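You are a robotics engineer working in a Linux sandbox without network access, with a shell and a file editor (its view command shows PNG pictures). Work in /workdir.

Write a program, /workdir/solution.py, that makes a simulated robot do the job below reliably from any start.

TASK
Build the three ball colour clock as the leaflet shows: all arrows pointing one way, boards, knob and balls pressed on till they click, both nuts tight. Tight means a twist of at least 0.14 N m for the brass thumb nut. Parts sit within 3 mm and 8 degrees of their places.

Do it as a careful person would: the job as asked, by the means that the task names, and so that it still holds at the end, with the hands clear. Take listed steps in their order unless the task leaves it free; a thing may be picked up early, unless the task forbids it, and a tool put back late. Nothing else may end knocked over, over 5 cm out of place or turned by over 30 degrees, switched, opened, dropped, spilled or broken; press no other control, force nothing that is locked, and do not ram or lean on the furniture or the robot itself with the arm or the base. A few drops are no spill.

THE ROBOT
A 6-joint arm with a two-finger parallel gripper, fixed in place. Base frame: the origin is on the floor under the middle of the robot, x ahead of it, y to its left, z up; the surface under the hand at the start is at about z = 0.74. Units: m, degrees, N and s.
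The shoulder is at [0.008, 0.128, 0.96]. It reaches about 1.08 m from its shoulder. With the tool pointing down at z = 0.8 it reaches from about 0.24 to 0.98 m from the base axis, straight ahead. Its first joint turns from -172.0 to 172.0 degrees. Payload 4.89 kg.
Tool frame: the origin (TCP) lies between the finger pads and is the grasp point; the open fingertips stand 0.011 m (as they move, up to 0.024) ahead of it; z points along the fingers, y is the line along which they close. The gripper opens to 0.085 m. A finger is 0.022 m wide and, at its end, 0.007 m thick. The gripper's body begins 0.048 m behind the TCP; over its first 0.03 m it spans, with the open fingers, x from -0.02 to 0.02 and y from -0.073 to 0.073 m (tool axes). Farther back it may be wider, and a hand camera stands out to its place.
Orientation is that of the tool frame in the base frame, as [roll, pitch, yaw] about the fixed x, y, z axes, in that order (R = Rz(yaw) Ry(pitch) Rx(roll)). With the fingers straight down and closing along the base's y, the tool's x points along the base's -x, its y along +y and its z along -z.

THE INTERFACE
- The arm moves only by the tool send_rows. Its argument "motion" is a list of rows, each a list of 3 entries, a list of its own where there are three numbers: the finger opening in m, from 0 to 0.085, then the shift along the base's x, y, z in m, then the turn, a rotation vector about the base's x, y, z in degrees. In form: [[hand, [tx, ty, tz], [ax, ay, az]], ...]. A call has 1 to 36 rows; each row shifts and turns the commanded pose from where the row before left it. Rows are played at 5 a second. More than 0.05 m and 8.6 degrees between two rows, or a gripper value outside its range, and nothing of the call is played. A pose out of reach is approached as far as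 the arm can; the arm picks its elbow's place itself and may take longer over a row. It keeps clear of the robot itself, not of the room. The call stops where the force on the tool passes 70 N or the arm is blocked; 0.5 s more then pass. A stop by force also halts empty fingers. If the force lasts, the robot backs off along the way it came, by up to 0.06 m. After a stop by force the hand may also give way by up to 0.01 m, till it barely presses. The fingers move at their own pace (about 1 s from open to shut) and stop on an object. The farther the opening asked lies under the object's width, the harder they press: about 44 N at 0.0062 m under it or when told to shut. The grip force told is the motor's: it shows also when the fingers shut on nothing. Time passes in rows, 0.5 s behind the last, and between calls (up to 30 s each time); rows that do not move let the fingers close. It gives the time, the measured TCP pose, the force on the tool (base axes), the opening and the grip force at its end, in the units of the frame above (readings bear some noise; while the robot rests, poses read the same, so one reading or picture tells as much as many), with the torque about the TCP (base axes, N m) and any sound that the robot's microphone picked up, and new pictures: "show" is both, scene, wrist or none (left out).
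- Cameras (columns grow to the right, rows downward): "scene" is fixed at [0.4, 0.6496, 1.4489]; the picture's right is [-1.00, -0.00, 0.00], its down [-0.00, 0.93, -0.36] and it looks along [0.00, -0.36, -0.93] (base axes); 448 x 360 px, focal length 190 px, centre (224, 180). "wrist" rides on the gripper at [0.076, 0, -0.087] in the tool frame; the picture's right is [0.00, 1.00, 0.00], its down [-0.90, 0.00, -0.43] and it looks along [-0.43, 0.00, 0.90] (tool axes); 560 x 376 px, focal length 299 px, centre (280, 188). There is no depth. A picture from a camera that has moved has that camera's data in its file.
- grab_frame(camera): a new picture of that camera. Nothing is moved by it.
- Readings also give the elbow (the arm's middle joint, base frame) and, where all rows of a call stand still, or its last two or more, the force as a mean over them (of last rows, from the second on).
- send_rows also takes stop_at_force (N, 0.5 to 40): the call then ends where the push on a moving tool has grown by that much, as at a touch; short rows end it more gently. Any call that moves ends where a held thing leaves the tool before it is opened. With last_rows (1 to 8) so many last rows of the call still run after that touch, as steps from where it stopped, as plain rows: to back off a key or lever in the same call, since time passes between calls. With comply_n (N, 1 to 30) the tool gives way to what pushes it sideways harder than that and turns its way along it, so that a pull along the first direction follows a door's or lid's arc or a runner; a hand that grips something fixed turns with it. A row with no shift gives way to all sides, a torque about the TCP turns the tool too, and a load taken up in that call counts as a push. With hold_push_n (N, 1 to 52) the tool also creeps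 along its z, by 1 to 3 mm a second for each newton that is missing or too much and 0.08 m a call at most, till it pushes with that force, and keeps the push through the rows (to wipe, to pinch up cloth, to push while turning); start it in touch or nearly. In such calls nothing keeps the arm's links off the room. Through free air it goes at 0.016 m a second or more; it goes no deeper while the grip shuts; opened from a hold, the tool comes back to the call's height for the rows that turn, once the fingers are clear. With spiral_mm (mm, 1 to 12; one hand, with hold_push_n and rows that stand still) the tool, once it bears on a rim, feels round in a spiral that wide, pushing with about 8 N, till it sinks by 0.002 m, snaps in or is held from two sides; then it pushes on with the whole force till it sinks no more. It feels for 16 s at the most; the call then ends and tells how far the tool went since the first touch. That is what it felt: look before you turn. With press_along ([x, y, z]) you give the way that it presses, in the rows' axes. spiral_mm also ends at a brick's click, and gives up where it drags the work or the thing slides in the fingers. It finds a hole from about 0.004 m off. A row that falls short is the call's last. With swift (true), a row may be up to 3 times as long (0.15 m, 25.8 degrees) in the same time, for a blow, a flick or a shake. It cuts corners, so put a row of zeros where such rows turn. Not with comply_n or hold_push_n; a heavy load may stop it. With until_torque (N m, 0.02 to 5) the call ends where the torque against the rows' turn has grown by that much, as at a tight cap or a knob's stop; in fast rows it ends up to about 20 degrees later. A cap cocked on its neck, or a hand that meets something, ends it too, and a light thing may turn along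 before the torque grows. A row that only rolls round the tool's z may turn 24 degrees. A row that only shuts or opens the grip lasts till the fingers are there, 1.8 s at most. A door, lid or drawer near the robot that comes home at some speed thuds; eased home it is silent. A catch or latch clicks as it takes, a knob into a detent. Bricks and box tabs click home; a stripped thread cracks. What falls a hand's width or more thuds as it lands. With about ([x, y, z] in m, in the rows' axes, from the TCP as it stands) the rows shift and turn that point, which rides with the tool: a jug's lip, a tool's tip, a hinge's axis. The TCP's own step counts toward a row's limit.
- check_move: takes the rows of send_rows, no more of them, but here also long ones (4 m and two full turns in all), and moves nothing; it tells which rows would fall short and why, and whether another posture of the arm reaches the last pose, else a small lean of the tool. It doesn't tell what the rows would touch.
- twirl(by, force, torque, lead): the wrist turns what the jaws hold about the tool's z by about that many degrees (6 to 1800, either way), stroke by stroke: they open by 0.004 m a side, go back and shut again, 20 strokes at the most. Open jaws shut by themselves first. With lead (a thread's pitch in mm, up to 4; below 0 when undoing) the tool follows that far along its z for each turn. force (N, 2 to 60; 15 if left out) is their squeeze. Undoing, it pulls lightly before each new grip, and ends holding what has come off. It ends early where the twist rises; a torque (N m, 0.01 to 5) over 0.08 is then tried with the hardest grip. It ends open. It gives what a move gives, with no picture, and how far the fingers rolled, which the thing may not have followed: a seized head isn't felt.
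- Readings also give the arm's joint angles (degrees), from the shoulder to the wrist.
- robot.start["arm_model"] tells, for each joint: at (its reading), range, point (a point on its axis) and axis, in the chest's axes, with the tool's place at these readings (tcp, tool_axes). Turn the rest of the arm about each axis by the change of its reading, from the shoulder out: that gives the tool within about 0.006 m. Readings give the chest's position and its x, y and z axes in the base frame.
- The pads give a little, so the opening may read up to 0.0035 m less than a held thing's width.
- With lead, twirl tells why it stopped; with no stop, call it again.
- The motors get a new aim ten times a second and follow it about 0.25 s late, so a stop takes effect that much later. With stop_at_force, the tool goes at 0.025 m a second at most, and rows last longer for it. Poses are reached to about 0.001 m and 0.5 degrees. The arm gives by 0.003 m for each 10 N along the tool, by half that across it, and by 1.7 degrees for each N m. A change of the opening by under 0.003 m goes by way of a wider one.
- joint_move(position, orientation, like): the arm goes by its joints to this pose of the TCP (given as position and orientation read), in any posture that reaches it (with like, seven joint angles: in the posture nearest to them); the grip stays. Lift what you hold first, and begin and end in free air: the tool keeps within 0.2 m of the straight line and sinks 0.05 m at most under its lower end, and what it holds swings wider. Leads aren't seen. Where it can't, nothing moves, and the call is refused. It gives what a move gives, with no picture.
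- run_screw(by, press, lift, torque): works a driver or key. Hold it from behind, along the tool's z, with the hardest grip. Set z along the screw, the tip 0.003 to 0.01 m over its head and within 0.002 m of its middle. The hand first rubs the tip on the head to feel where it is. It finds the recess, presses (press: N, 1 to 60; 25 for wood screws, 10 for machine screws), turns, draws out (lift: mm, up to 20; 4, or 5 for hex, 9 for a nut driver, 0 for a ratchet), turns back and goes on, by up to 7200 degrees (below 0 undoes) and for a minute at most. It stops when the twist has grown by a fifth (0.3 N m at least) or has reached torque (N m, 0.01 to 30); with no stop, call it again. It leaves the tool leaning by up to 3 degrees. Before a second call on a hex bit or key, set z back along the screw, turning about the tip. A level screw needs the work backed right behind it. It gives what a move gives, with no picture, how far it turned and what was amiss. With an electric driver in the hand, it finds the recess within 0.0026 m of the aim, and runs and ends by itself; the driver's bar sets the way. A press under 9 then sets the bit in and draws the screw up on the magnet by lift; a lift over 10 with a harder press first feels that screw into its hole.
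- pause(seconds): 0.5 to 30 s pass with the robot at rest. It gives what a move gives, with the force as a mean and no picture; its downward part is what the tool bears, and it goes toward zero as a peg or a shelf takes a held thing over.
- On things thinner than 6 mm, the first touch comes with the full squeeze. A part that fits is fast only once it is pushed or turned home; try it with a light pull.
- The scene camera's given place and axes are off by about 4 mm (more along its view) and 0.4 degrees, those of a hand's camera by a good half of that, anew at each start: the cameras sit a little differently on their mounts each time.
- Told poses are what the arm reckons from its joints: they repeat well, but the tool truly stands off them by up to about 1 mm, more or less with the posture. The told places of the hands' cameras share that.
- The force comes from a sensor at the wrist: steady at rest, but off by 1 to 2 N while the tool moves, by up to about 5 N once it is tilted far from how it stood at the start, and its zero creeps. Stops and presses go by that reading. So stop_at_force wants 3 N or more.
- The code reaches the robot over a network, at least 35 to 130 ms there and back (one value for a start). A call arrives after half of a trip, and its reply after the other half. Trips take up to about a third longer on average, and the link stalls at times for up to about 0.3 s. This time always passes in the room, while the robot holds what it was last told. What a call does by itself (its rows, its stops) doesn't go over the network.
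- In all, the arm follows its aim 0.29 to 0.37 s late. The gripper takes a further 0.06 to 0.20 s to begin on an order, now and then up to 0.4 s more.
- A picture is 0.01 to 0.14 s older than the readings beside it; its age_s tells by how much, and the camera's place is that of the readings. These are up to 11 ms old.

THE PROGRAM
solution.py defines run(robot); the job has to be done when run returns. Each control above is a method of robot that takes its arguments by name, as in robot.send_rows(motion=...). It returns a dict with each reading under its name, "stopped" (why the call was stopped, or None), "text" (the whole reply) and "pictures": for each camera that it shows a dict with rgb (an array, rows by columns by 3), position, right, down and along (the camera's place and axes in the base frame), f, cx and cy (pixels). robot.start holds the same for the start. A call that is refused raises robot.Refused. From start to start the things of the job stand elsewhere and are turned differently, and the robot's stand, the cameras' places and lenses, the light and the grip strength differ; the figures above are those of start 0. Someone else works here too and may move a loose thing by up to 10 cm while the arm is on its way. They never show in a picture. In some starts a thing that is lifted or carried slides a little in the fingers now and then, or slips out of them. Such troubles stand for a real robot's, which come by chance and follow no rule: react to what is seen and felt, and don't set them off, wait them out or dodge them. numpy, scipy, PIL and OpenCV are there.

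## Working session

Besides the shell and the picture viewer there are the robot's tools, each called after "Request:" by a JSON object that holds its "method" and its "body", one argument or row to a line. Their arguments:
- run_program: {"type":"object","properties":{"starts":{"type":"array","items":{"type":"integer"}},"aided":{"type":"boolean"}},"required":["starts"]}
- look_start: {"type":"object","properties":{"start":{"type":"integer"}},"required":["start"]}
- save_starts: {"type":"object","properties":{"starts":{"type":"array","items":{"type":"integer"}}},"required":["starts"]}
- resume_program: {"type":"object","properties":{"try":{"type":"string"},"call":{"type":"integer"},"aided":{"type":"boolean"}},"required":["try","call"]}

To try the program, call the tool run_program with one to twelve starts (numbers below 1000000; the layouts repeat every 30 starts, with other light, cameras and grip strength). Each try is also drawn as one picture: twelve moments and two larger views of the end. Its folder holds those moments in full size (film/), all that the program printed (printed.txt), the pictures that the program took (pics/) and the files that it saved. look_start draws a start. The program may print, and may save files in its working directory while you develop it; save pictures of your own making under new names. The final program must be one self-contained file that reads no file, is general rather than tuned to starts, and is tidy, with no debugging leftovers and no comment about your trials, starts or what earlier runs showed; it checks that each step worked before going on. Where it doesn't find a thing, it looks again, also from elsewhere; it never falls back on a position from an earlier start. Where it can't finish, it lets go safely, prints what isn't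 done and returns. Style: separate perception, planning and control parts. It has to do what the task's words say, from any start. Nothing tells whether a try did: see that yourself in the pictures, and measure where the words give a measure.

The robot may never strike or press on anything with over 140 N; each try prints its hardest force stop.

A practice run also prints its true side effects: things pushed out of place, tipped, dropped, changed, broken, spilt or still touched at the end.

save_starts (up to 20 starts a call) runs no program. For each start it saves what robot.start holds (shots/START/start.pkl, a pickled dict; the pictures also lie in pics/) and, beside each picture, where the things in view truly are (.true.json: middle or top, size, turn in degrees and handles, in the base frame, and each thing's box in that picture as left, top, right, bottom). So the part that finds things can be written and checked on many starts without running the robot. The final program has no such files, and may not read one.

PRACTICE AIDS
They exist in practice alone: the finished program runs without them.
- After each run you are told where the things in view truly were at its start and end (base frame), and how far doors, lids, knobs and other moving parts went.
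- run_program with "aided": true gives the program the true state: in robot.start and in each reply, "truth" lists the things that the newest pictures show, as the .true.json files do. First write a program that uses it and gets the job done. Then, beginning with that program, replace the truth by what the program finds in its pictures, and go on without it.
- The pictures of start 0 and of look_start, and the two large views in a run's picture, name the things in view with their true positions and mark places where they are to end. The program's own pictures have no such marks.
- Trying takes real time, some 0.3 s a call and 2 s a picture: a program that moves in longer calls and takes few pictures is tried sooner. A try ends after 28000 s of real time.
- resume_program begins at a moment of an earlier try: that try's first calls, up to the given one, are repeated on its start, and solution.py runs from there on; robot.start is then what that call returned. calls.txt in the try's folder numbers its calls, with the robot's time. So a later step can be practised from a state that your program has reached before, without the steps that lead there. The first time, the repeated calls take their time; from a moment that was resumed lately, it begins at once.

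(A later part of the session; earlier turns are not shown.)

Request:
{"method": "run_program", "body": {
  "starts": [241,244,247,249,252,256,258,263,265,267,268,1010],
  "aided": false
}}

```text
start 241: the program ran to its end; ended at 1428 s after 553 calls; force stops 0; side effects: none; picture: runs/036_start241/film.png
truly, at the start (base frame, m): clock kit base middle [0.349, 0.502, 0.769], turned -45.0 degrees; black ball bar middle [0.241, 0.414, 0.765], turned 154.0 degrees; cream spacer middle [0.274, 0.659, 0.757], turned 26.0 degrees; blue controller board middle [0.168, 0.842, 0.752], turned 30.0 degrees; red timekeeper board middle [0.046, 0.659, 0.752], turned 76.0 degrees; green lamp board middle [0.072, 0.452, 0.747], turned -98.0 degrees; green lamp board middle [0.264, 0.722, 0.753], turned 105.0 degrees; green lamp board middle [-0.018, 0.611, 0.747], turned -176.0 degrees; orange setting knob middle [0.324, 0.652, 0.755], turned -85.0 degrees; brass thumb nut middle [0.585, 0.298, 0.755], turned 139.0 degrees; brass thumb nut middle [0.558, 0.232, 0.747], turned -169.0 degrees; white diffuser ball middle [0.377, 0.327, 0.768], turned -63.0 degrees; white diffuser ball middle [0.703, 0.435, 0.76], turned 98.0 degrees; white diffuser ball middle [0.566, 0.117, 0.76], turned -109.0 degrees; grey project board middle [0.314, 0.467, 0.749], turned -45.0 degrees; colour clock leaflet middle [0.541, 0.69, 0.873], turned -34.0 degrees
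truly, at the end (base frame, m): clock kit base middle [0.349, 0.502, 0.769], turned -45.0 degrees; black ball bar middle [0.371, 0.523, 0.782], turned -45.0 degrees; blue controller board middle [0.302, 0.504, 0.77], turned -45.0 degrees; red timekeeper board middle [0.369, 0.437, 0.764], turned -44.0 degrees; orange setting knob middle [0.316, 0.49, 0.78], turned -26.0 degrees; brass thumb nut middle [0.438, 0.455, 0.788], turned -28.0 degrees; brass thumb nut middle [0.303, 0.591, 0.788], turned 145.0 degrees; white diffuser ball middle [0.403, 0.491, 0.801], turned -78.0 degrees; white diffuser ball middle [0.338, 0.556, 0.801], turned -37.0 degrees; white diffuser ball middle [0.371, 0.523, 0.801], turned 49.0 degrees; grey project board middle [0.314, 0.467, 0.749], turned -45.0 degrees; colour clock leaflet middle [0.541, 0.69, 0.873], turned -34.0 degrees
left green board: the part is no longer there
The clock is built.

start 244: the program ran to its end; ended at 1498 s after 558 calls; force stops 9, the hardest at 465 N; side effects: none; picture: runs/036_start244/film.png
truly, at the start (base frame, m): clock kit base middle [0.385, 0.608, 0.769], turned -45.0 degrees; black ball bar middle [0.274, 0.493, 0.761], turned -69.0 degrees; cream spacer middle [0.052, 0.635, 0.749], turned -107.0 degrees; cream spacer middle [0.235, 0.866, 0.757], turned 43.0 degrees; blue controller board middle [0.098, 0.591, 0.756], turned 143.0 degrees; red timekeeper board middle [0.166, 0.834, 0.754], turned 59.0 degrees; green lamp board middle [0.078, 0.807, 0.747], turned 155.0 degrees; green lamp board middle [0.087, 0.74, 0.755], turned -64.0 degrees; green lamp board middle [0.217, 0.68, 0.755], turned -147.0 degrees; orange setting knob middle [0.359, 0.926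, 0.747], turned -162.0 degrees; brass thumb nut middle [0.468, 0.27, 0.755], turned -55.0 degrees; brass thumb nut middle [0.524, 0.306, 0.755], turned 66.0 degrees; white diffuser ball middle [0.357, 0.323, 0.76], turned 165.0 degrees; white diffuser ball middle [0.742, 0.553, 0.76], turned -95.0 degrees; white diffuser ball middle [0.589, 0.433, 0.768], turned -127.0 degrees; grey project board middle [0.349, 0.573, 0.749], turned -45.0 degrees
truly, at the end (base frame, m): clock kit base middle [0.497, 0.531, 0.769], turned -56.0 degrees; black ball bar middle [0.523, 0.547, 0.782], turned -56.0 degrees; blue controller board middle [0.451, 0.542, 0.77], turned -56.0 degrees; red timekeeper board middle [0.504, 0.463, 0.763], turned -55.0 degrees; brass thumb nut middle [0.468, 0.627, 0.788], turned -158.0 degrees; white diffuser ball middle [0.548, 0.508, 0.801], turned 168.0 degrees; white diffuser ball middle [0.422, 1.086, 0.757], turned -80.0 degrees; colour clock leaflet middle [0.595, 0.778, 0.873], turned -47.0 degrees; grey project board middle [0.411, 0.529, 0.749], turned -48.0 degrees
knob: the fingers didn't close on the part
right spacer: the part slipped out of the fingers
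middle ball: the part doesn't go on
middle ball: the part slipped out of the fingers
middle ball: there is no place to look from
middle ball: the arm stopped on its way: stopped in row 3: the force on the tool passed its limit at 191 N (the readings are from after the stop); the commanded pose is now the measured one
middle ball: the arm stopped on its way: stopped in row 2: the force on the tool passed its limit at 208 N (the readings are from after the stop); the commanded pose is now the measured one
middle ball: the arm stopped on its way: stopped in row 2: the force on the tool passed its limit at 183 N (the readings are from after the stop); the commanded pose is now the measured one
middle ball: the arm stopped on its way: stopped in row 3: the force on the tool passed its limit at 95 N (the readings are from after the stop); the commanded pose is now the measured one
middle ball: the arm stopped on its way: stopped in row 2: the force on the tool passed its limit at 148 N (the readings are from after the stop); the commanded pose is now the measured one
putting down: the arm stopped on its way: stopped in row 1: the force on the tool passed its limit at 126 N (the readings are from after the stop); the commanded pose is now the measured one
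putting down: the arm stopped on its way: stopped in row 3: the force on the tool passed its limit at 274 N (the readings are from after the stop); the commanded pose is now the measured one
the arm stopped on its way: stopped in row 1: the force on the tool passed its limit at 119 N (the readings are from after the stop); the commanded pose is now the measured one
Not done: middle ball, right ball

start 247: the program ran to its end; ended at 1669 s after 644 calls; force stops 0; side effects: none; picture: runs/036_start247/film.png
truly, at the start (base frame, m): clock kit base middle [0.416, 0.581, 0.769], turned -58.0 degrees; black ball bar middle [0.16, 0.673, 0.755], turned -118.0 degrees; cream spacer middle [0.031, 0.818, 0.749], turned -119.0 degrees; blue controller board middle [0.3, 0.782, 0.76], turned -166.0 degrees; red timekeeper board middle [0.149, 0.843, 0.75], turned -72.0 degrees; green lamp board middle [0.223, 0.812, 0.755], turned 33.0 degrees; green lamp board middle [0.223, 0.963, 0.747], turned 102.0 degrees; green lamp board middle [0.288, 0.952, 0.747], turned -67.0 degrees; orange setting knob middle [0.521, 0.638, 0.747], turned -47.0 degrees; brass thumb nut middle [0.629, 0.403, 0.755], turned -170.0 degrees; brass thumb nut middle [0.483, 0.38, 0.755], turned -18.0 degrees; white diffuser ball middle [0.409, 0.332, 0.768], turned 17.0 degrees; white diffuser ball middle [0.496, 0.214, 0.76], turned -41.0 degrees; white diffuser ball middle [0.272, 0.526, 0.768], turned -180.0 degrees; grey project board middle [0.349, 0.573, 0.749], turned -45.0 degrees
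truly, at the end (base frame, m): clock kit base middle [0.416, 0.581, 0.769], turned -58.0 degrees; black ball bar middle [0.441, 0.597, 0.782], turned -58.0 degrees; blue controller board middle [0.37, 0.594, 0.77], turned -58.0 degrees; red timekeeper board middle [0.421, 0.513, 0.763], turned -57.0 degrees; orange setting knob middle [0.38, 0.577, 0.78], turned 76.0 degrees; brass thumb nut middle [0.39, 0.678, 0.788], turned -13.0 degrees; brass thumb nut middle [0.492, 0.516, 0.788], turned -163.0 degrees; white diffuser ball middle [0.417, 0.636, 0.801], turned -5.0 degrees; white diffuser ball middle [0.441, 0.597, 0.801], turned -69.0 degrees; white diffuser ball middle [0.466, 0.558, 0.801], turned -43.0 degrees; grey project board middle [0.349, 0.573, 0.749], turned -45.0 degrees; colour clock leaflet middle [0.584, 0.796, 0.873], turned -45.0 degrees
red board: the part slipped out of the fingers
knob: the part is no longer there
right ball: the part doesn't go on
right ball: there is no way to get there
The clock is built.

start 249: the program ran to its end; ended at 1549 s after 606 calls; force stops 0; side effects: none; picture: runs/036_start249/film.png
truly, at the start (base frame, m): clock kit base middle [0.349, 0.573, 0.769], turned -45.0 degrees; black ball bar middle [0.256, 0.479, 0.765], turned -45.0 degrees; cream spacer middle [0.118, 0.508, 0.749], turned 159.0 degrees; cream spacer middle [0.148, 0.709, 0.757], turned 73.0 degrees; blue controller board middle [0.005, 0.622, 0.757], turned 17.0 degrees; red timekeeper board middle [0.181, 0.642, 0.754], turned 117.0 degrees; green lamp board middle [0.219, 0.852, 0.747], turned -73.0 degrees; green lamp board middle [0.168, 0.43, 0.747], turned -10.0 degrees; green lamp board middle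 [-0.016, 0.725, 0.747], turned -29.0 degrees; orange setting knob middle [0.291, 0.864, 0.747], turned -160.0 degrees; brass thumb nut middle [0.429, 0.647, 0.751], turned -43.0 degrees; brass thumb nut middle [0.496, 0.58, 0.747], turned 124.0 degrees; white diffuser ball middle [0.446, 0.433, 0.768], turned 43.0 degrees; white diffuser ball middle [0.494, 0.345, 0.768], turned 60.0 degrees; white diffuser ball middle [0.387, 0.326, 0.768], turned -64.0 degrees; grey project board middle [0.314, 0.537, 0.749], turned -45.0 degrees
truly, at the end (base frame, m): clock kit base middle [0.349, 0.572, 0.769], turned -45.0 degrees; black ball bar middle [0.37, 0.593, 0.782], turned -45.0 degrees; blue controller board middle [0.302, 0.575, 0.77], turned -45.0 degrees; red timekeeper board middle [0.369, 0.507, 0.764], turned -45.0 degrees; orange setting knob middle [0.316, 0.56, 0.78], turned 68.0 degrees; brass thumb nut middle [0.438, 0.526, 0.788], turned 151.0 degrees; brass thumb nut middle [0.302, 0.662, 0.788], turned 179.0 degrees; white diffuser ball middle [0.403, 0.561, 0.801], turned -2.0 degrees; white diffuser ball middle [0.338, 0.626, 0.801], turned 104.0 degrees; white diffuser ball middle [0.37, 0.593, 0.801], turned 130.0 degrees; grey project board middle [0.314, 0.537, 0.749], turned -45.0 degrees; colour clock leaflet middle [0.564, 0.705, 0.873], turned -46.0 degrees
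knob: the part slipped out of the fingers
The clock is built.

start 252: the program ran to its end; ended at 1284 s after 487 calls; force stops 0; side effects: none; picture: runs/036_start252/film.png
truly, at the start (base frame, m): clock kit base middle [0.491, 0.502, 0.769], turned -45.0 degrees; black ball bar middle [0.397, 0.409, 0.765], turned -45.0 degrees; cream spacer middle [0.182, 0.544, 0.757], turned -3.0 degrees; cream spacer middle [0.365, 0.379, 0.757], turned 30.0 degrees; blue controller board middle [0.173, 0.683, 0.756], turned 165.0 degrees; red timekeeper board middle [0.214, 0.758, 0.746], turned 50.0 degrees; green lamp board middle [0.407, 0.641, 0.755], turned -114.0 degrees; green lamp board middle [0.387, 0.783, 0.747], turned 126.0 degrees; green lamp board middle [0.142, 0.571, 0.752], turned -41.0 degrees; orange setting knob middle [0.25, 0.508, 0.755], turned 78.0 degrees; brass thumb nut middle [0.664, 0.347, 0.755], turned 49.0 degrees; brass thumb nut middle [0.684, 0.215, 0.747], turned -133.0 degrees; white diffuser ball middle [0.6, 0.291, 0.768], turned 104.0 degrees; white diffuser ball middle [0.396, 0.283, 0.76], turned 168.0 degrees; white diffuser ball middle [0.871, 0.248, 0.76], turned -63.0 degrees; grey project board middle [0.455, 0.467, 0.749], turned -45.0 degrees
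truly, at the end (base frame, m): clock kit base middle [0.49, 0.502, 0.769], turned -45.0 degrees; black ball bar middle [0.512, 0.523, 0.782], turned -45.0 degrees; blue controller board middle [0.443, 0.504, 0.77], turned -45.0 degrees; red timekeeper board middle [0.51, 0.437, 0.763], turned -45.0 degrees; orange setting knob middle [0.457, 0.49, 0.78], turned 151.0 degrees; brass thumb nut middle [0.58, 0.455, 0.788], turned 140.0 degrees; brass thumb nut middle [0.444, 0.591, 0.788], turned -167.0 degrees; white diffuser ball middle [0.479, 0.555, 0.801], turned 165.0 degrees; white diffuser ball middle [0.544, 0.49, 0.801], turned 79.0 degrees; white diffuser ball middle [0.512, 0.523, 0.801], turned 72.0 degrees; grey project board middle [0.455, 0.467, 0.749], turned -45.0 degrees; colour clock leaflet middle [0.657, 0.74, 0.873], turned -51.0 degrees
The clock is built.

start 256: the program ran to its end; ended at 1816 s after 688 calls; force stops 0; side effects: none; picture: runs/036_start256/film.png
truly, at the start (base frame, m): clock kit base middle [0.526, 0.467, 0.769], turned -45.0 degrees; black ball bar middle [0.303, 0.44, 0.76], turned -19.0 degrees; cream spacer middle [0.369, 0.305, 0.749], turned -140.0 degrees; blue controller board middle [0.395, 0.835, 0.752], turned -71.0 degrees; red timekeeper board middle [0.156, 0.574, 0.746], turned 138.0 degrees; green lamp board middle [0.192, 0.544, 0.755], turned 24.0 degrees; green lamp board middle [0.433, 0.697, 0.753], turned -119.0 degrees; green lamp board middle [0.533, 0.611, 0.747], turned -69.0 degrees; orange setting knob middle [0.25, 0.629, 0.755], turned -153.0 degrees; white diffuser ball middle [0.617, 0.344, 0.768], turned 95.0 degrees; white diffuser ball middle [0.569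, 0.165, 0.768], turned 81.0 degrees; white diffuser ball middle [0.888, 0.217, 0.76], turned -10.0 degrees
truly, at the end (base frame, m): clock kit base middle [0.526, 0.467, 0.769], turned -45.0 degrees; black ball bar middle [0.547, 0.488, 0.782], turned -45.0 degrees; blue controller board middle [0.479, 0.469, 0.77], turned -45.0 degrees; red timekeeper board middle [0.546, 0.401, 0.763], turned -45.0 degrees; orange setting knob middle [0.493, 0.455, 0.78], turned 79.0 degrees; brass thumb nut middle [0.615, 0.42, 0.788], turned -37.0 degrees; brass thumb nut middle [0.479, 0.556, 0.788], turned 177.0 degrees; white diffuser ball middle [0.514, 0.52, 0.801], turned -24.0 degrees; white diffuser ball middle [0.579, 0.455, 0.801], turned 51.0 degrees; white diffuser ball middle [0.547, 0.488, 0.801], turned -129.0 degrees; grey project board middle [0.491, 0.431, 0.749], turned -45.0 degrees; colour clock leaflet middle [0.7, 0.693, 0.873], turned -50.0 degrees
blue board: the part is no longer there
middle ball: the part doesn't go on
middle ball: the part doesn't go on
The clock is built.

start 258: the program ran to its end; ended at 1629 s after 625 calls; force stops 0; side effects: none; picture: runs/036_start258/film.png
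truly, at the start (base frame, m): clock kit base middle [0.491, 0.643, 0.769], turned -45.0 degrees; black ball bar middle [0.397, 0.55, 0.765], turned -45.0 degrees; cream spacer middle [0.249, 0.628, 0.757], turned -77.0 degrees; blue controller board middle [0.418, 0.829, 0.76], turned 19.0 degrees; red timekeeper board middle [0.176, 0.793, 0.751], turned -164.0 degrees; green lamp board middle [0.334, 0.682, 0.755], turned -125.0 degrees; green lamp board middle [0.212, 0.899, 0.747], turned 139.0 degrees; orange setting knob middle [0.339, 0.545, 0.755], turned -105.0 degrees; brass thumb nut middle [0.624, 0.33, 0.755], turned 173.0 degrees; white diffuser ball middle [0.547, 0.358, 0.768], turned 142.0 degrees; white diffuser ball middle [0.65, 0.39, 0.768], turned 18.0 degrees; white diffuser ball middle [0.718, 0.52, 0.768], turned 33.0 degrees
truly, at the end (base frame, m): clock kit base middle [0.491, 0.644, 0.769], turned -45.0 degrees; black ball bar middle [0.512, 0.665, 0.782], turned -45.0 degrees; blue controller board middle [0.443, 0.646, 0.77], turned -45.0 degrees; red timekeeper board middle [0.51, 0.578, 0.764], turned -45.0 degrees; orange setting knob middle [0.457, 0.632, 0.78], turned -94.0 degrees; brass thumb nut middle [0.58, 0.597, 0.788], turned -161.0 degrees; brass thumb nut middle [0.444, 0.733, 0.788], turned 91.0 degrees; white diffuser ball middle [0.479, 0.698, 0.801], turned 22.0 degrees; white diffuser ball middle [0.512, 0.665, 0.801], turned -27.0 degrees; white diffuser ball middle [0.544, 0.633, 0.801], turned 173.0 degrees; grey project board middle [0.455, 0.608, 0.749], turned -45.0 degrees; colour clock leaflet middle [0.597, 0.876, 0.873], turned -46.0 degrees
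blue board: the part slipped out of the fingers
right ball: the part doesn't go on
The clock is built.

start 263: the program ran to its end; ended at 1275 s after 510 calls; force stops 0; side effects: none; picture: runs/036_start263/film.png
truly, at the start (base frame, m): clock kit base middle [0.484, 0.573, 0.769], turned 134.0 degrees; black ball bar middle [0.362, 0.515, 0.765], turned -45.0 degrees; blue controller board middle [0.248, 0.637, 0.76], turned -117.0 degrees; red timekeeper board middle [0.279, 0.863, 0.754], turned 137.0 degrees; green lamp board middle [0.134, 0.821, 0.747], turned -7.0 degrees; green lamp board middle [0.472, 0.735, 0.752], turned 80.0 degrees; green lamp board middle [0.25, 0.534, 0.752], turned -46.0 degrees; orange setting knob middle [0.472, 0.438, 0.755], turned -129.0 degrees; brass thumb nut middle [0.361, 0.418, 0.748], turned -100.0 degrees; white diffuser ball middle [0.54, 0.371, 0.768], turned -112.0 degrees; white diffuser ball middle [0.769, 0.534, 0.76], turned -161.0 degrees; white diffuser ball middle [0.398, 0.709, 0.768], turned -38.0 degrees; grey project board middle [0.42, 0.573, 0.749], turned -45.0 degrees
truly, at the end (base frame, m): clock kit base middle [0.483, 0.573, 0.769], turned 134.0 degrees; black ball bar middle [0.46, 0.552, 0.782], turned -47.0 degrees; blue controller board middle [0.53, 0.569, 0.77], turned 133.0 degrees; red timekeeper board middle [0.465, 0.638, 0.764], turned 135.0 degrees; orange setting knob middle [0.517, 0.584, 0.78], turned 120.0 degrees; brass thumb nut middle [0.395, 0.621, 0.788], turned -6.0 degrees; brass thumb nut middle [0.528, 0.482, 0.788], turned 174.0 degrees; white diffuser ball middle [0.492, 0.519, 0.801], turned -54.0 degrees; white diffuser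 ball middle [0.46, 0.552, 0.801], turned -117.0 degrees; white diffuser ball middle [0.429, 0.586, 0.801], turned -69.0 degrees; grey project board middle [0.42, 0.573, 0.749], turned -45.0 degrees; colour clock leaflet middle [0.639, 0.785, 0.873], turned -45.0 degrees
The clock is built.

start 265: the program ran to its end; ended at 1234 s after 484 calls; force stops 0; side effects: none; picture: runs/036_start265/film.png
truly, at the start (base frame, m): clock kit base middle [0.491, 0.573, 0.769], turned -45.0 degrees; black ball bar middle [0.397, 0.479, 0.765], turned -45.0 degrees; cream spacer middle [0.301, 0.599, 0.757], turned -24.0 degrees; cream spacer middle [0.338, 0.436, 0.749], turned -106.0 degrees; blue controller board middle [0.326, 0.881, 0.757], turned -61.0 degrees; red timekeeper board middle [0.371, 0.718, 0.754], turned 131.0 degrees; green lamp board middle [0.245, 0.847, 0.747], turned -63.0 degrees; green lamp board middle [0.185, 0.711, 0.755], turned -110.0 degrees; green lamp board middle [0.235, 0.783, 0.752], turned 54.0 degrees; orange setting knob middle [0.194, 0.557, 0.747], turned -32.0 degrees; brass thumb nut middle [0.419, 0.359, 0.747], turned -139.0 degrees; brass thumb nut middle [0.595, 0.475, 0.755], turned -169.0 degrees; white diffuser ball middle [0.785, 0.465, 0.76], turned 108.0 degrees; white diffuser ball middle [0.686, 0.344, 0.768], turned -48.0 degrees; white diffuser ball middle [0.762, 0.329, 0.76], turned 64.0 degrees
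truly, at the end (base frame, m): clock kit base middle [0.491, 0.573, 0.769], turned -45.0 degrees; black ball bar middle [0.512, 0.593, 0.782], turned 135.0 degrees; blue controller board middle [0.443, 0.575, 0.77], turned -45.0 degrees; red timekeeper board middle [0.51, 0.508, 0.763], turned -45.0 degrees; orange setting knob middle [0.457, 0.561, 0.78], turned 158.0 degrees; brass thumb nut middle [0.444, 0.662, 0.788], turned 138.0 degrees; brass thumb nut middle [0.58, 0.526, 0.788], turned 92.0 degrees; white diffuser ball middle [0.545, 0.561, 0.801], turned -72.0 degrees; white diffuser ball middle [0.512, 0.593, 0.801], turned 176.0 degrees; white diffuser ball middle [0.48, 0.626, 0.801], turned 65.0 degrees; grey project board middle [0.455, 0.537, 0.749], turned -45.0 degrees; colour clock leaflet middle [0.668, 0.777, 0.873], turned -31.0 degrees
The clock is built.

start 267: the program ran to its end; ended at 1895 s after 709 calls; force stops 0; side effects: none; picture: runs/036_start267/film.png
truly, at the start (base frame, m): clock kit base middle [0.455, 0.467, 0.769], turned -45.0 degrees; black ball bar middle [0.307, 0.43, 0.765], turned 135.0 degrees; cream spacer middle [0.194, 0.499, 0.757], turned 132.0 degrees; blue controller board middle [0.18, 0.6, 0.76], turned 91.0 degrees; red timekeeper board middle [0.225, 0.392, 0.746], turned 166.0 degrees; green lamp board middle [0.438, 0.636, 0.75], turned -50.0 degrees; green lamp board middle [0.551, 0.525, 0.747], turned -96.0 degrees; green lamp board middle [0.386, 0.684, 0.751], turned 16.0 degrees; orange setting knob middle [0.512, 0.576, 0.747], turned -165.0 degrees; brass thumb nut middle [0.322, 0.339, 0.755], turned 170.0 degrees; white diffuser ball middle [0.791, 0.195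, 0.76], turned -120.0 degrees; white diffuser ball middle [0.377, 0.208, 0.76], turned 17.0 degrees; white diffuser ball middle [0.628, 0.161, 0.76], turned -63.0 degrees
truly, at the end (base frame, m): clock kit base middle [0.455, 0.467, 0.769], turned -45.0 degrees; black ball bar middle [0.476, 0.489, 0.782], turned -45.0 degrees; blue controller board middle [0.408, 0.469, 0.77], turned -45.0 degrees; red timekeeper board middle [0.475, 0.402, 0.763], turned -45.0 degrees; orange setting knob middle [0.422, 0.455, 0.78], turned 73.0 degrees; brass thumb nut middle [0.544, 0.42, 0.788], turned -36.0 degrees; brass thumb nut middle [0.408, 0.556, 0.788], turned -141.0 degrees; white diffuser ball middle [0.444, 0.521, 0.801], turned -38.0 degrees; white diffuser ball middle [0.509, 0.456, 0.801], turned 48.0 degrees; white diffuser ball middle [0.476, 0.489, 0.801], turned 162.0 degrees; grey project board middle [0.42, 0.431, 0.749], turned -45.0 degrees; colour clock leaflet middle [0.656, 0.643, 0.873], turned -39.0 degrees
right green board: the part is no longer there
right ball: the part doesn't go on
The clock is built.

start 268: the program ran to its end; ended at 1221 s after 486 calls; force stops 0; side effects: none; picture: runs/036_start268/film.png
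truly, at the start (base frame, m): clock kit base middle [0.491, 0.502, 0.769], turned -45.0 degrees; black ball bar middle [0.34, 0.488, 0.763], turned -36.0 degrees; blue controller board middle [0.163, 0.777, 0.752], turned 58.0 degrees; red timekeeper board middle [0.401, 0.711, 0.754], turned -171.0 degrees; green lamp board middle [0.237, 0.449, 0.747], turned -26.0 degrees; green lamp board middle [0.126, 0.645, 0.747], turned 94.0 degrees; green lamp board middle [0.31, 0.8, 0.747], turned -159.0 degrees; brass thumb nut middle [0.329, 0.36, 0.747], turned 45.0 degrees; brass thumb nut middle [0.63, 0.514, 0.747], turned 17.0 degrees; white diffuser ball middle [0.494, 0.259, 0.768], turned -82.0 degrees; white diffuser ball middle [0.825, 0.316, 0.76], turned -55.0 degrees; white diffuser ball middle [0.693, 0.259, 0.768], turned 11.0 degrees
truly, at the end (base frame, m): clock kit base middle [0.491, 0.502, 0.769], turned -45.0 degrees; black ball bar middle [0.511, 0.524, 0.782], turned -45.0 degrees; blue controller board middle [0.443, 0.504, 0.77], turned -45.0 degrees; red timekeeper board middle [0.51, 0.437, 0.764], turned -45.0 degrees; orange setting knob middle [0.457, 0.49, 0.78], turned -120.0 degrees; brass thumb nut middle [0.444, 0.591, 0.788], turned -52.0 degrees; brass thumb nut middle [0.58, 0.455, 0.788], turned 25.0 degrees; white diffuser ball middle [0.544, 0.492, 0.801], turned 39.0 degrees; white diffuser ball middle [0.479, 0.557, 0.801], turned -54.0 degrees; white diffuser ball middle [0.511, 0.524, 0.801], turned 25.0 degrees; grey project board middle [0.455, 0.467, 0.749], turned -45.0 degrees; colour clock leaflet middle [0.666, 0.729, 0.873], turned -58.0 degrees
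The clock is built.

start 1010: the program ran to its end; ended at 1238 s after 498 calls; force stops 0; side effects: none; picture: runs/036_start1010/film.png
truly, at the start (base frame, m): clock kit base middle [0.573, 0.544, 0.769], turned 133.0 degrees; black ball bar middle [0.433, 0.444, 0.765], turned -45.0 degrees; cream spacer middle [0.364, 0.389, 0.749], turned 37.0 degrees; blue controller board middle [0.311, 0.444, 0.756], turned 143.0 degrees; red timekeeper board middle [0.351, 0.874, 0.746], turned -109.0 degrees; green lamp board middle [0.347, 0.65, 0.755], turned 150.0 degrees; green lamp board middle [0.474, 0.736, 0.752], turned -97.0 degrees; green lamp board middle [0.317, 0.841, 0.747], turned 128.0 degrees; brass thumb nut middle [0.726, 0.296, 0.755], turned -122.0 degrees; brass thumb nut middle [0.789, 0.275, 0.747], turned -16.0 degrees; white diffuser ball middle [0.554, 0.32, 0.768], turned 84.0 degrees; white diffuser ball middle [0.744, 0.433, 0.768], turned 50.0 degrees; white diffuser ball middle [0.427, 0.293, 0.76], turned 14.0 degrees; grey project board middle [0.491, 0.502, 0.749], turned -45.0 degrees
truly, at the end (base frame, m): clock kit base middle [0.572, 0.544, 0.769], turned 133.0 degrees; black ball bar middle [0.55, 0.524, 0.782], turned -47.0 degrees; blue controller board middle [0.62, 0.54, 0.77], turned 133.0 degrees; red timekeeper board middle [0.555, 0.61, 0.763], turned 133.0 degrees; orange setting knob middle [0.606, 0.555, 0.78], turned 145.0 degrees; brass thumb nut middle [0.485, 0.594, 0.788], turned 107.0 degrees; brass thumb nut middle [0.616, 0.453, 0.788], turned -129.0 degrees; white diffuser ball middle [0.55, 0.524, 0.801], turned 126.0 degrees; white diffuser ball middle [0.581, 0.49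, 0.801], turned 168.0 degrees; white diffuser ball middle [0.519, 0.558, 0.801], turned -108.0 degrees; colour clock leaflet middle [0.685, 0.768, 0.873], turned -49.0 degrees; grey project board middle [0.491, 0.502, 0.749], turned -45.0 degrees
The clock is built.
```

```bash
cd /workdir; ls runs/036_start244 | head; ls runs/036_start244/film; ls runs/036_start244/pics | wc -l; tail -70 runs/036_start244/calls.txt | cut -c1-330
```

```text
calls.txt
film
film.png
pics
printed.txt
solution.py
00_0s.png
01_51s.png
02_104s.png
03_154s.png
04_222s.png
05_307s.png
06_496s.png
07_683s.png
08_935s.png
09_1118s.png
10_1314s.png
11_1498s.png
286
489 1319.3 s send_rows
490 1319.5 s grab_frame
491 1322.7 s send_rows
492 1325.3 s send_rows
493 1325.4 s grab_frame
494 1327.5 s send_rows
495 1328.8 s send_rows
496 1331.7 s send_rows
497 1334.1 s send_rows
498 1336.3 s send_rows
499 1338.3 s send_rows
500 1340.2 s send_rows
501 1340.3 s grab_frame
502 1346.2 s send_rows
503 1346.4 s grab_frame
504 1348.3 s send_rows
505 1349.7 s send_rows
506 1352.1 s send_rows
507 1353.5 s send_rows
508 1356.2 s send_rows
509 1356.3 s grab_frame
510 1358.2 s send_rows
511 1359.6 s send_rows
512 1362.0 s send_rows
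513 1363.5 s send_rows
514 1365.1 s send_rows
515 1372.3 s send_rows
516 1374.1 s send_rows
517 1376.2 s send_rows
518 1378.0 s send_rows
519 1386.0 s send_rows
520 1388.0 s send_rows
521 1388.1 s grab_frame
522 1391.0 s send_rows
523 1391.1 s grab_frame
524 1394.4 s send_rows
525 1394.5 s grab_frame
526 1396.7 s send_rows
527 1396.9 s grab_frame
528 1405.1 s send_rows
529 1406.7 s send_rows
530 1406.8 s grab_frame
531 1412.7 s send_rows
532 1412.8 s grab_frame
533 1436.7 s send_rows
534 1440.2 s send_rows
535 1440.4 s grab_frame
536 1442.4 s send_rows
537 1443.8 s send_rows
538 1446.6 s send_rows
539 1448.8 s send_rows
540 1450.6 s send_rows
541 1452.6 s send_rows
542 1454.4 s send_rows
543 1454.5 s grab_frame
544 1460.5 s send_rows
545 1460.6 s grab_frame
546 1463.8 s send_rows
547 1466.7 s send_rows
548 1468.3 s send_rows
549 1470.3 s send_rows
550 1473.2 s send_rows
551 1487.6 s send_rows
552 1489.5 s send_rows
553 1491.4 s send_rows
554 1492.8 s send_rows
555 1494.8 s send_rows
556 1495.6 s send_rows
557 1497.3 s send_rows
558 1497.9 s send_rows
```

View /workdir/runs/036_start244/film.png

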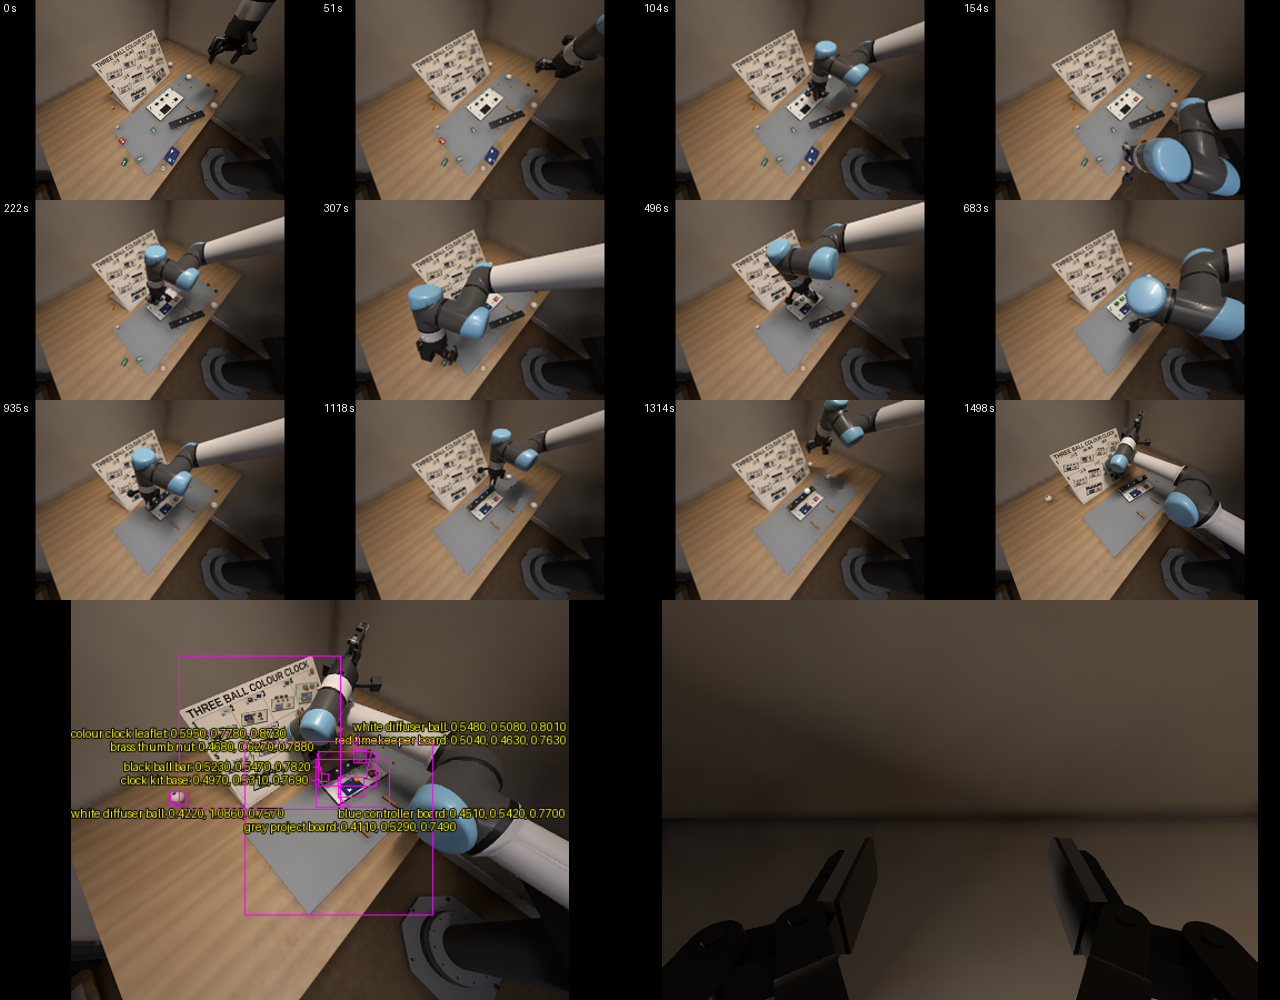

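```bash
cd /workdir; cat src/h_kin.py src/k_arm.py
```

```text
# ======================================================================== planning: the arm's reach and its ways

HAND_DOWN = np.diag([-1.0, 1.0, -1.0])
HEADROOM = 0.054
CLEAR_OF_ITSELF = np.array([[-180, 180], [-15, 180], [-180, 154], [-360, 360], [21, 159], [-180, 180]])


def hand(yaw, pitch=0.0):
    """The hand's axes. Its camera looks toward yaw; the fingers lean that way by pitch."""
    return turn(Z * yaw) @ turn(-Y * pitch) @ HAND_DOWN


def hand_parts(R):
    """Splits the hand's axes into a yaw and a lean (a level rotation vector) that follows it."""
    lean = turn_between(-Z, R[:, 2])
    return heading(-(lean.T @ R)[:, 0]), turn_vector(lean)


class Reach:
    """The arm's links, taken from the robot's own model, and its joint angles for a pose of the tool."""

    def __init__(self, start):
        model = start["arm_model"]
        points, chest = np.array(model["point"]), np.array(start["chest position"])
        self.pivot = chest + points[0]
        out = level(model["at"][0])
        side = np.cross(Z, out)
        shoulder, elbow, wrist, neck = ([(points[i] - points[0]) @ out, points[i][2]] for i in (1, 3, 4, 5))
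        self.upper = np.linalg.norm(np.subtract(elbow, shoulder))
        self.fore = np.linalg.norm(np.subtract(wrist, elbow))
        tcp, along = np.array(model["tcp"]), np.array(model["tool_axes"])[:, 2]
        self.offset = (points[5] - points[0]) @ side
        self.tool = (tcp - points[5]) @ along
        self.knuckle = np.linalg.norm(tcp - self.tool * along - points[5] - ((tcp - points[5]) @ side) * side) \
            + np.linalg.norm(np.subtract(neck, wrist))
        self.ranges = np.clip(np.delete(np.array(model["range"]), 2, 0), *CLEAR_OF_ITSELF.T[..., None])

    def solve(self, pose):
        """The six joint angles, the length left before the arm is straight, and the two wrist points."""
        centre = pose.p - self.tool * pose.R[:, 2] - self.pivot
        swing = heading(centre) - np.degrees(np.arcsin(min(1.0, self.offset / max(np.hypot(*centre[:2]), 1e-6))))
        out, side = level(swing), level(swing + 90)
        link = unit(np.cross(pose.R[:, 2], side))
        wrist = centre - self.knuckle * link
        span = np.hypot(wrist @ out, wrist[2])
        bend = np.arccos(np.clip((span ** 2 - self.upper ** 2 - self.fore ** 2) / (2 * self.upper * self.fore), -1, 1))
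        raised = np.arctan2(wrist @ out, wrist[2]) - np.arctan2(self.fore * np.sin(bend),
                                                                self.upper + self.fore * np.cos(bend))
        nod = np.degrees(raised + bend - np.arctan2(link @ out, link[2])) + 90
        roll = np.degrees(np.arctan2(pose.R[:, 1] @ link, -pose.R[:, 0] @ link))
        joints = np.array([swing, np.degrees(raised), np.degrees(bend), nod, angle(pose.R[:, 2], side), roll])
        return joints, self.upper + self.fore - span, self.pivot + np.array([centre, wrist - self.offset * side])

    def allows(self, pose, spare=0.012):
        """Whether the arm gets to a pose with that length to spare, and with its joints well inside their ranges."""
        joints, slack, _ = self.solve(pose)
        inside = np.minimum(joints - self.ranges[:, 0], self.ranges[:, 1] - joints).min()
        return bool(slack > spare and inside > min(8.0, 1500 * spare - 1))

    def path(self, start, end, step=0.02, swing=8.0):
        """Poses from start to end: straight, eased at the ends, the hand turning the way its last joint allows."""
        (yaw0, lean0), (yaw1, lean1) = hand_parts(start.R), hand_parts(end.R)
        first, last = self.solve(start)[0], self.solve(end)[0]
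        rough = (last[0] - last[5]) - (first[0] - first[5])
        sweep = rough + wrap(yaw1 - yaw0 - rough)
        n = int(np.ceil(max(np.linalg.norm(end.p - start.p) / step,
                            (abs(sweep) + np.linalg.norm(lean1 - lean0)) / swing, 1)))
        return [Pose(turn(lean0 + s * (lean1 - lean0)) @ hand(yaw0 + s * sweep), start.p + s * (end.p - start.p))
                for s in np.concatenate([[0], (np.arange(n) + 0.5) / n, [1]])]


class Ways:
    """Finds poses and ways that the arm reaches with room to spare. balked lists poses that have given trouble."""

    def __init__(self, bench, reach, balked=()):
        self.bench, self.reach, self.balked = bench, reach, balked

    def shuns(self, pose):
        return any(max(np.divide(pose.apart(bad), (0.045, 12))) < 1 for bad in self.balked)

    def room(self, poses, opening, things=None):
        """The least distance between the hand and the things on the bench at these poses."""
        middles, radii = hand_balls(round(opening, 4))
        things = self.bench.things() if things is None else things
        return (self.bench.distance(stacked(poses, middles), things) - radii).min()

    def height(self, pose, opening, load=None):
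        """How far the hand, and the thing that it holds, are over the table."""
        middles, radii = hand_balls(round(opening, 4))
        lowest = (pose(middles)[:, 2] - radii).min()
        if load is not None:
            lowest = min(lowest, pose(load.pose(load.shape.skin))[:, 2].min())
        return lowest - self.bench.table

    def reaches(self, pose, spare=0.012):
        """Whether the arm gets there, with its wrist clear of the wall and the leaflet."""
        wrist = self.reach.solve(pose)[2]
        return self.reach.allows(pose, spare) and self.bench.distance(wrist, self.bench.fixtures()).min() > 0.066

    def free(self, poses, opening, load, margin):
        """Whether the hand, and the thing that it holds, keep that far from all else at these poses."""
        if self.room(poses, opening) < margin:
            return False
        if load is None:
            return True
        return self.bench.distance(stacked(poses, load.pose(load.shape.skin)), self.bench.things()).min() > margin

    def hop(self, start, end, opening, load):
        """The corners of the lowest way up, across and down."""
        lowest = min(start.p[2], end.p[2])
        if gap(start.p, end.p) > 0.02 or start.apart(end)[1] > 10:
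            short = [pose.p[2] + HEADROOM - self.height(pose, opening, load) for pose in (start, end)]
            lowest = max(lowest, *short)
        for z in np.arange(lowest, 1.12, 0.01):
            corners = [start] + [pose.shifted(max(0.0, z - pose.p[2]) * Z) for pose in (start, end)] + [end]
            across = self.reach.path(*corners[1:3])
            if self.free(across, opening, load, 0.009):
                return corners[1:] if all(self.reaches(pose, 0.002) for pose in across[2:]) else None
        return None

    def route(self, start, end, opening, load=None):
        """The corners of a way from start to end, by a place over the mat if need be; None if there is none."""
        direct = self.hop(start, end, opening, load)
        if direct:
            return direct
        for z, y, pose in itertools.product((0.87, 0.95, 1.04), (-0.03, -0.12, 0.05), (start, end)):
            via = Pose(hand(hand_parts(pose.R)[0]), self.bench.mat([0, y, z - self.bench.table]))
            first = self.hop(start, via, opening, load)
            second = first and self.hop(via, end, opening, load)
            if second:
                return first + second
        inside = not self.reaches(start, 0.002) and self.step_inside(start, opening, load)
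        onward = inside and self.route(inside, end, opening, load)
        return [inside] + onward if onward else None

    def step_inside(self, start, opening, load):
        """From a pose at the edge of the arm's range, a level step toward the mat that ends well inside; or None."""
        toward = level(heading(self.bench.mat.p - start.p))
        for length in np.arange(0.04, 0.3, 0.04):
            pose = start.shifted(length * toward)
            if self.reaches(pose) and self.free(self.reach.path(start, pose), opening, load, 0.009):
                return pose
        return None

    def viewpoints(self, point, distance, now, opening, earlier, slant, apart):
        """Poses from which the hand's camera sees a point well, and from another side than these earlier eyes."""
        found = []
        facing = hand_parts(now.R)[0]
        for yaw, pitch, longer in itertools.product(range(0, 360, 30), (-30, -15, 0, 15, 25), (1.0, 1.25, 1.6)):
            R = hand(self.bench.mat.yaw + yaw, pitch)
            pose = Pose(R, point - R @ LENS(unit([0, -0.17, 1]) * distance * longer))
            back = pose(LENS.p) - point
            alike = sum(max(0.0, apart - angle(back, eye - point)) for eye in earlier)
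            cost = abs(angle(back, Z) - slant) / 20 + 4 * (longer - 1) + alike / 8
            found.append((cost + abs(wrap(self.bench.mat.yaw + yaw - facing)) / 180, pose))
        for _, pose in sorted(found, key=lambda f: f[0]):
            sight = point + np.linspace(0.25, 1, 12)[:, None] * (pose(LENS.p) - point)
            if self.reaches(pose) and self.room([pose], opening) > 0.02 and self.height(pose, opening) > HEADROOM \
                    and self.bench.distance(sight, self.bench.fixtures()).min() > 0.005 and not self.shuns(pose):
                yield pose


# ======================================================================== control: the arm

class Trouble(Exception):
    """A step has not gone as planned; it may be tried again."""


class Arm:
    """Sends the robot's calls and keeps its last readings.

    held is the part in the fingers, in the tool's axes; balked lists the poses that have given trouble.
    """

    def __init__(self, robot):
        self.robot, self.reach = robot, Reach(robot.start)
        self.opening, self.mount, self.clicks, self.held, self.balked = WIDE, Pose(), 0, None, []
        self.read(robot.start)

    def read(self, reply):
        self.pose = Pose(Rotation.from_euler("xyz", reply["orientation"], degrees=True).as_matrix(), reply["position"])
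        self.width, self.torque = reply["gripper_width"], np.array(reply["ft_torque"])
        self.text, self.stopped = reply.get("text", ""), reply.get("stopped") or ""
        self.heard = " ".join(line for line in self.text.split("\n") if line.startswith("heard"))
        self.clicks += "snap" in self.heard or "click" in self.heard
        self.reply = reply  #D
        if self.heard or self.stopped and "as was asked" not in self.stopped: log("   !", self.heard, self.stopped[:90])  #D

    def call(self, control, **arguments):
        try:
            self.read(getattr(self.robot, control)(**arguments))
        except self.robot.Refused as refusal:
            raise Trouble("the robot refused a call: %s" % refusal) from refusal

    def part(self):
        """The held part, where it is now."""
        return self.held.at(self.pose @ self.held.pose)

    def row(self, shift=(0, 0, 0), spin=(0, 0, 0)):
        return [float(self.opening), [float(s) for s in shift], [float(s) for s in spin]]

    def send(self, rows, **options):
        """Plays rows; tells whether all of them ran."""
        for i in range(0, len(rows), 36):
            self.call("send_rows", motion=rows[i:i + 36], **options)
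            if "left the tool" in self.stopped:
                raise Trouble("the part slipped out of the fingers")
            if self.stopped or "out of reach" in self.text:
                return False
        return True

    def follow(self, corners, step=0.04, **options):
        """Goes from corner to corner in straight lines, resting at each."""
        rows, here = [], self.pose
        for corner in corners:
            if max(np.divide(here.apart(corner), (0.0002, 0.15))) > 1:
                path = self.reach.path(here, corner, step, 7.5)
                rows += [self.row(b.p - a.p, turn_vector(b.R @ a.R.T)) for a, b in zip(path, path[1:])] + [self.row()]
                here = corner
        if not self.send(rows, **options):
            self.balked.append(corners[-1])
            raise Trouble("the arm stopped on its way: %s" % (self.stopped or "out of reach"))

    def align(self, pose):
        """Creeps to a pose close by. A small miss is half chance, so only half of it is made good."""
        self.follow([pose], 0.003, stop_at_force=6)
        self.follow([self.pose.toward(pose, 0.5 if self.pose.apart(pose)[0] < 0.0013 else 1)], 0.003, stop_at_force=6)

    def push(self, depth, force, pace=0.001):
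        """Goes straight down until it meets this force; tells whether it did."""
        count = max(1, int(np.ceil(depth / pace)))
        return not self.send([self.row(-Z * depth / count)] * count, stop_at_force=force)

    def rise(self, shift):
        """Moves clear by this shift, or by as much of it as the arm reaches."""
        share = next((s for s in (1, 0.7, 0.4) if self.reach.allows(self.pose.shifted(s * shift), 0.002)), 0.2)
        self.follow([self.pose.shifted(share * shift)], 0.012)

    def set_fingers(self, opening):
        self.opening = float(np.clip(opening, 0.0, WIDE))
        self.send([self.row()] * 2)

    def look(self):
        reply = self.robot.grab_frame(camera="wrist")
        self.truth = reply.get("truth", [])  #D
        return View(reply["pictures"]["wrist"], self.pose, self.width, self.mount)
```

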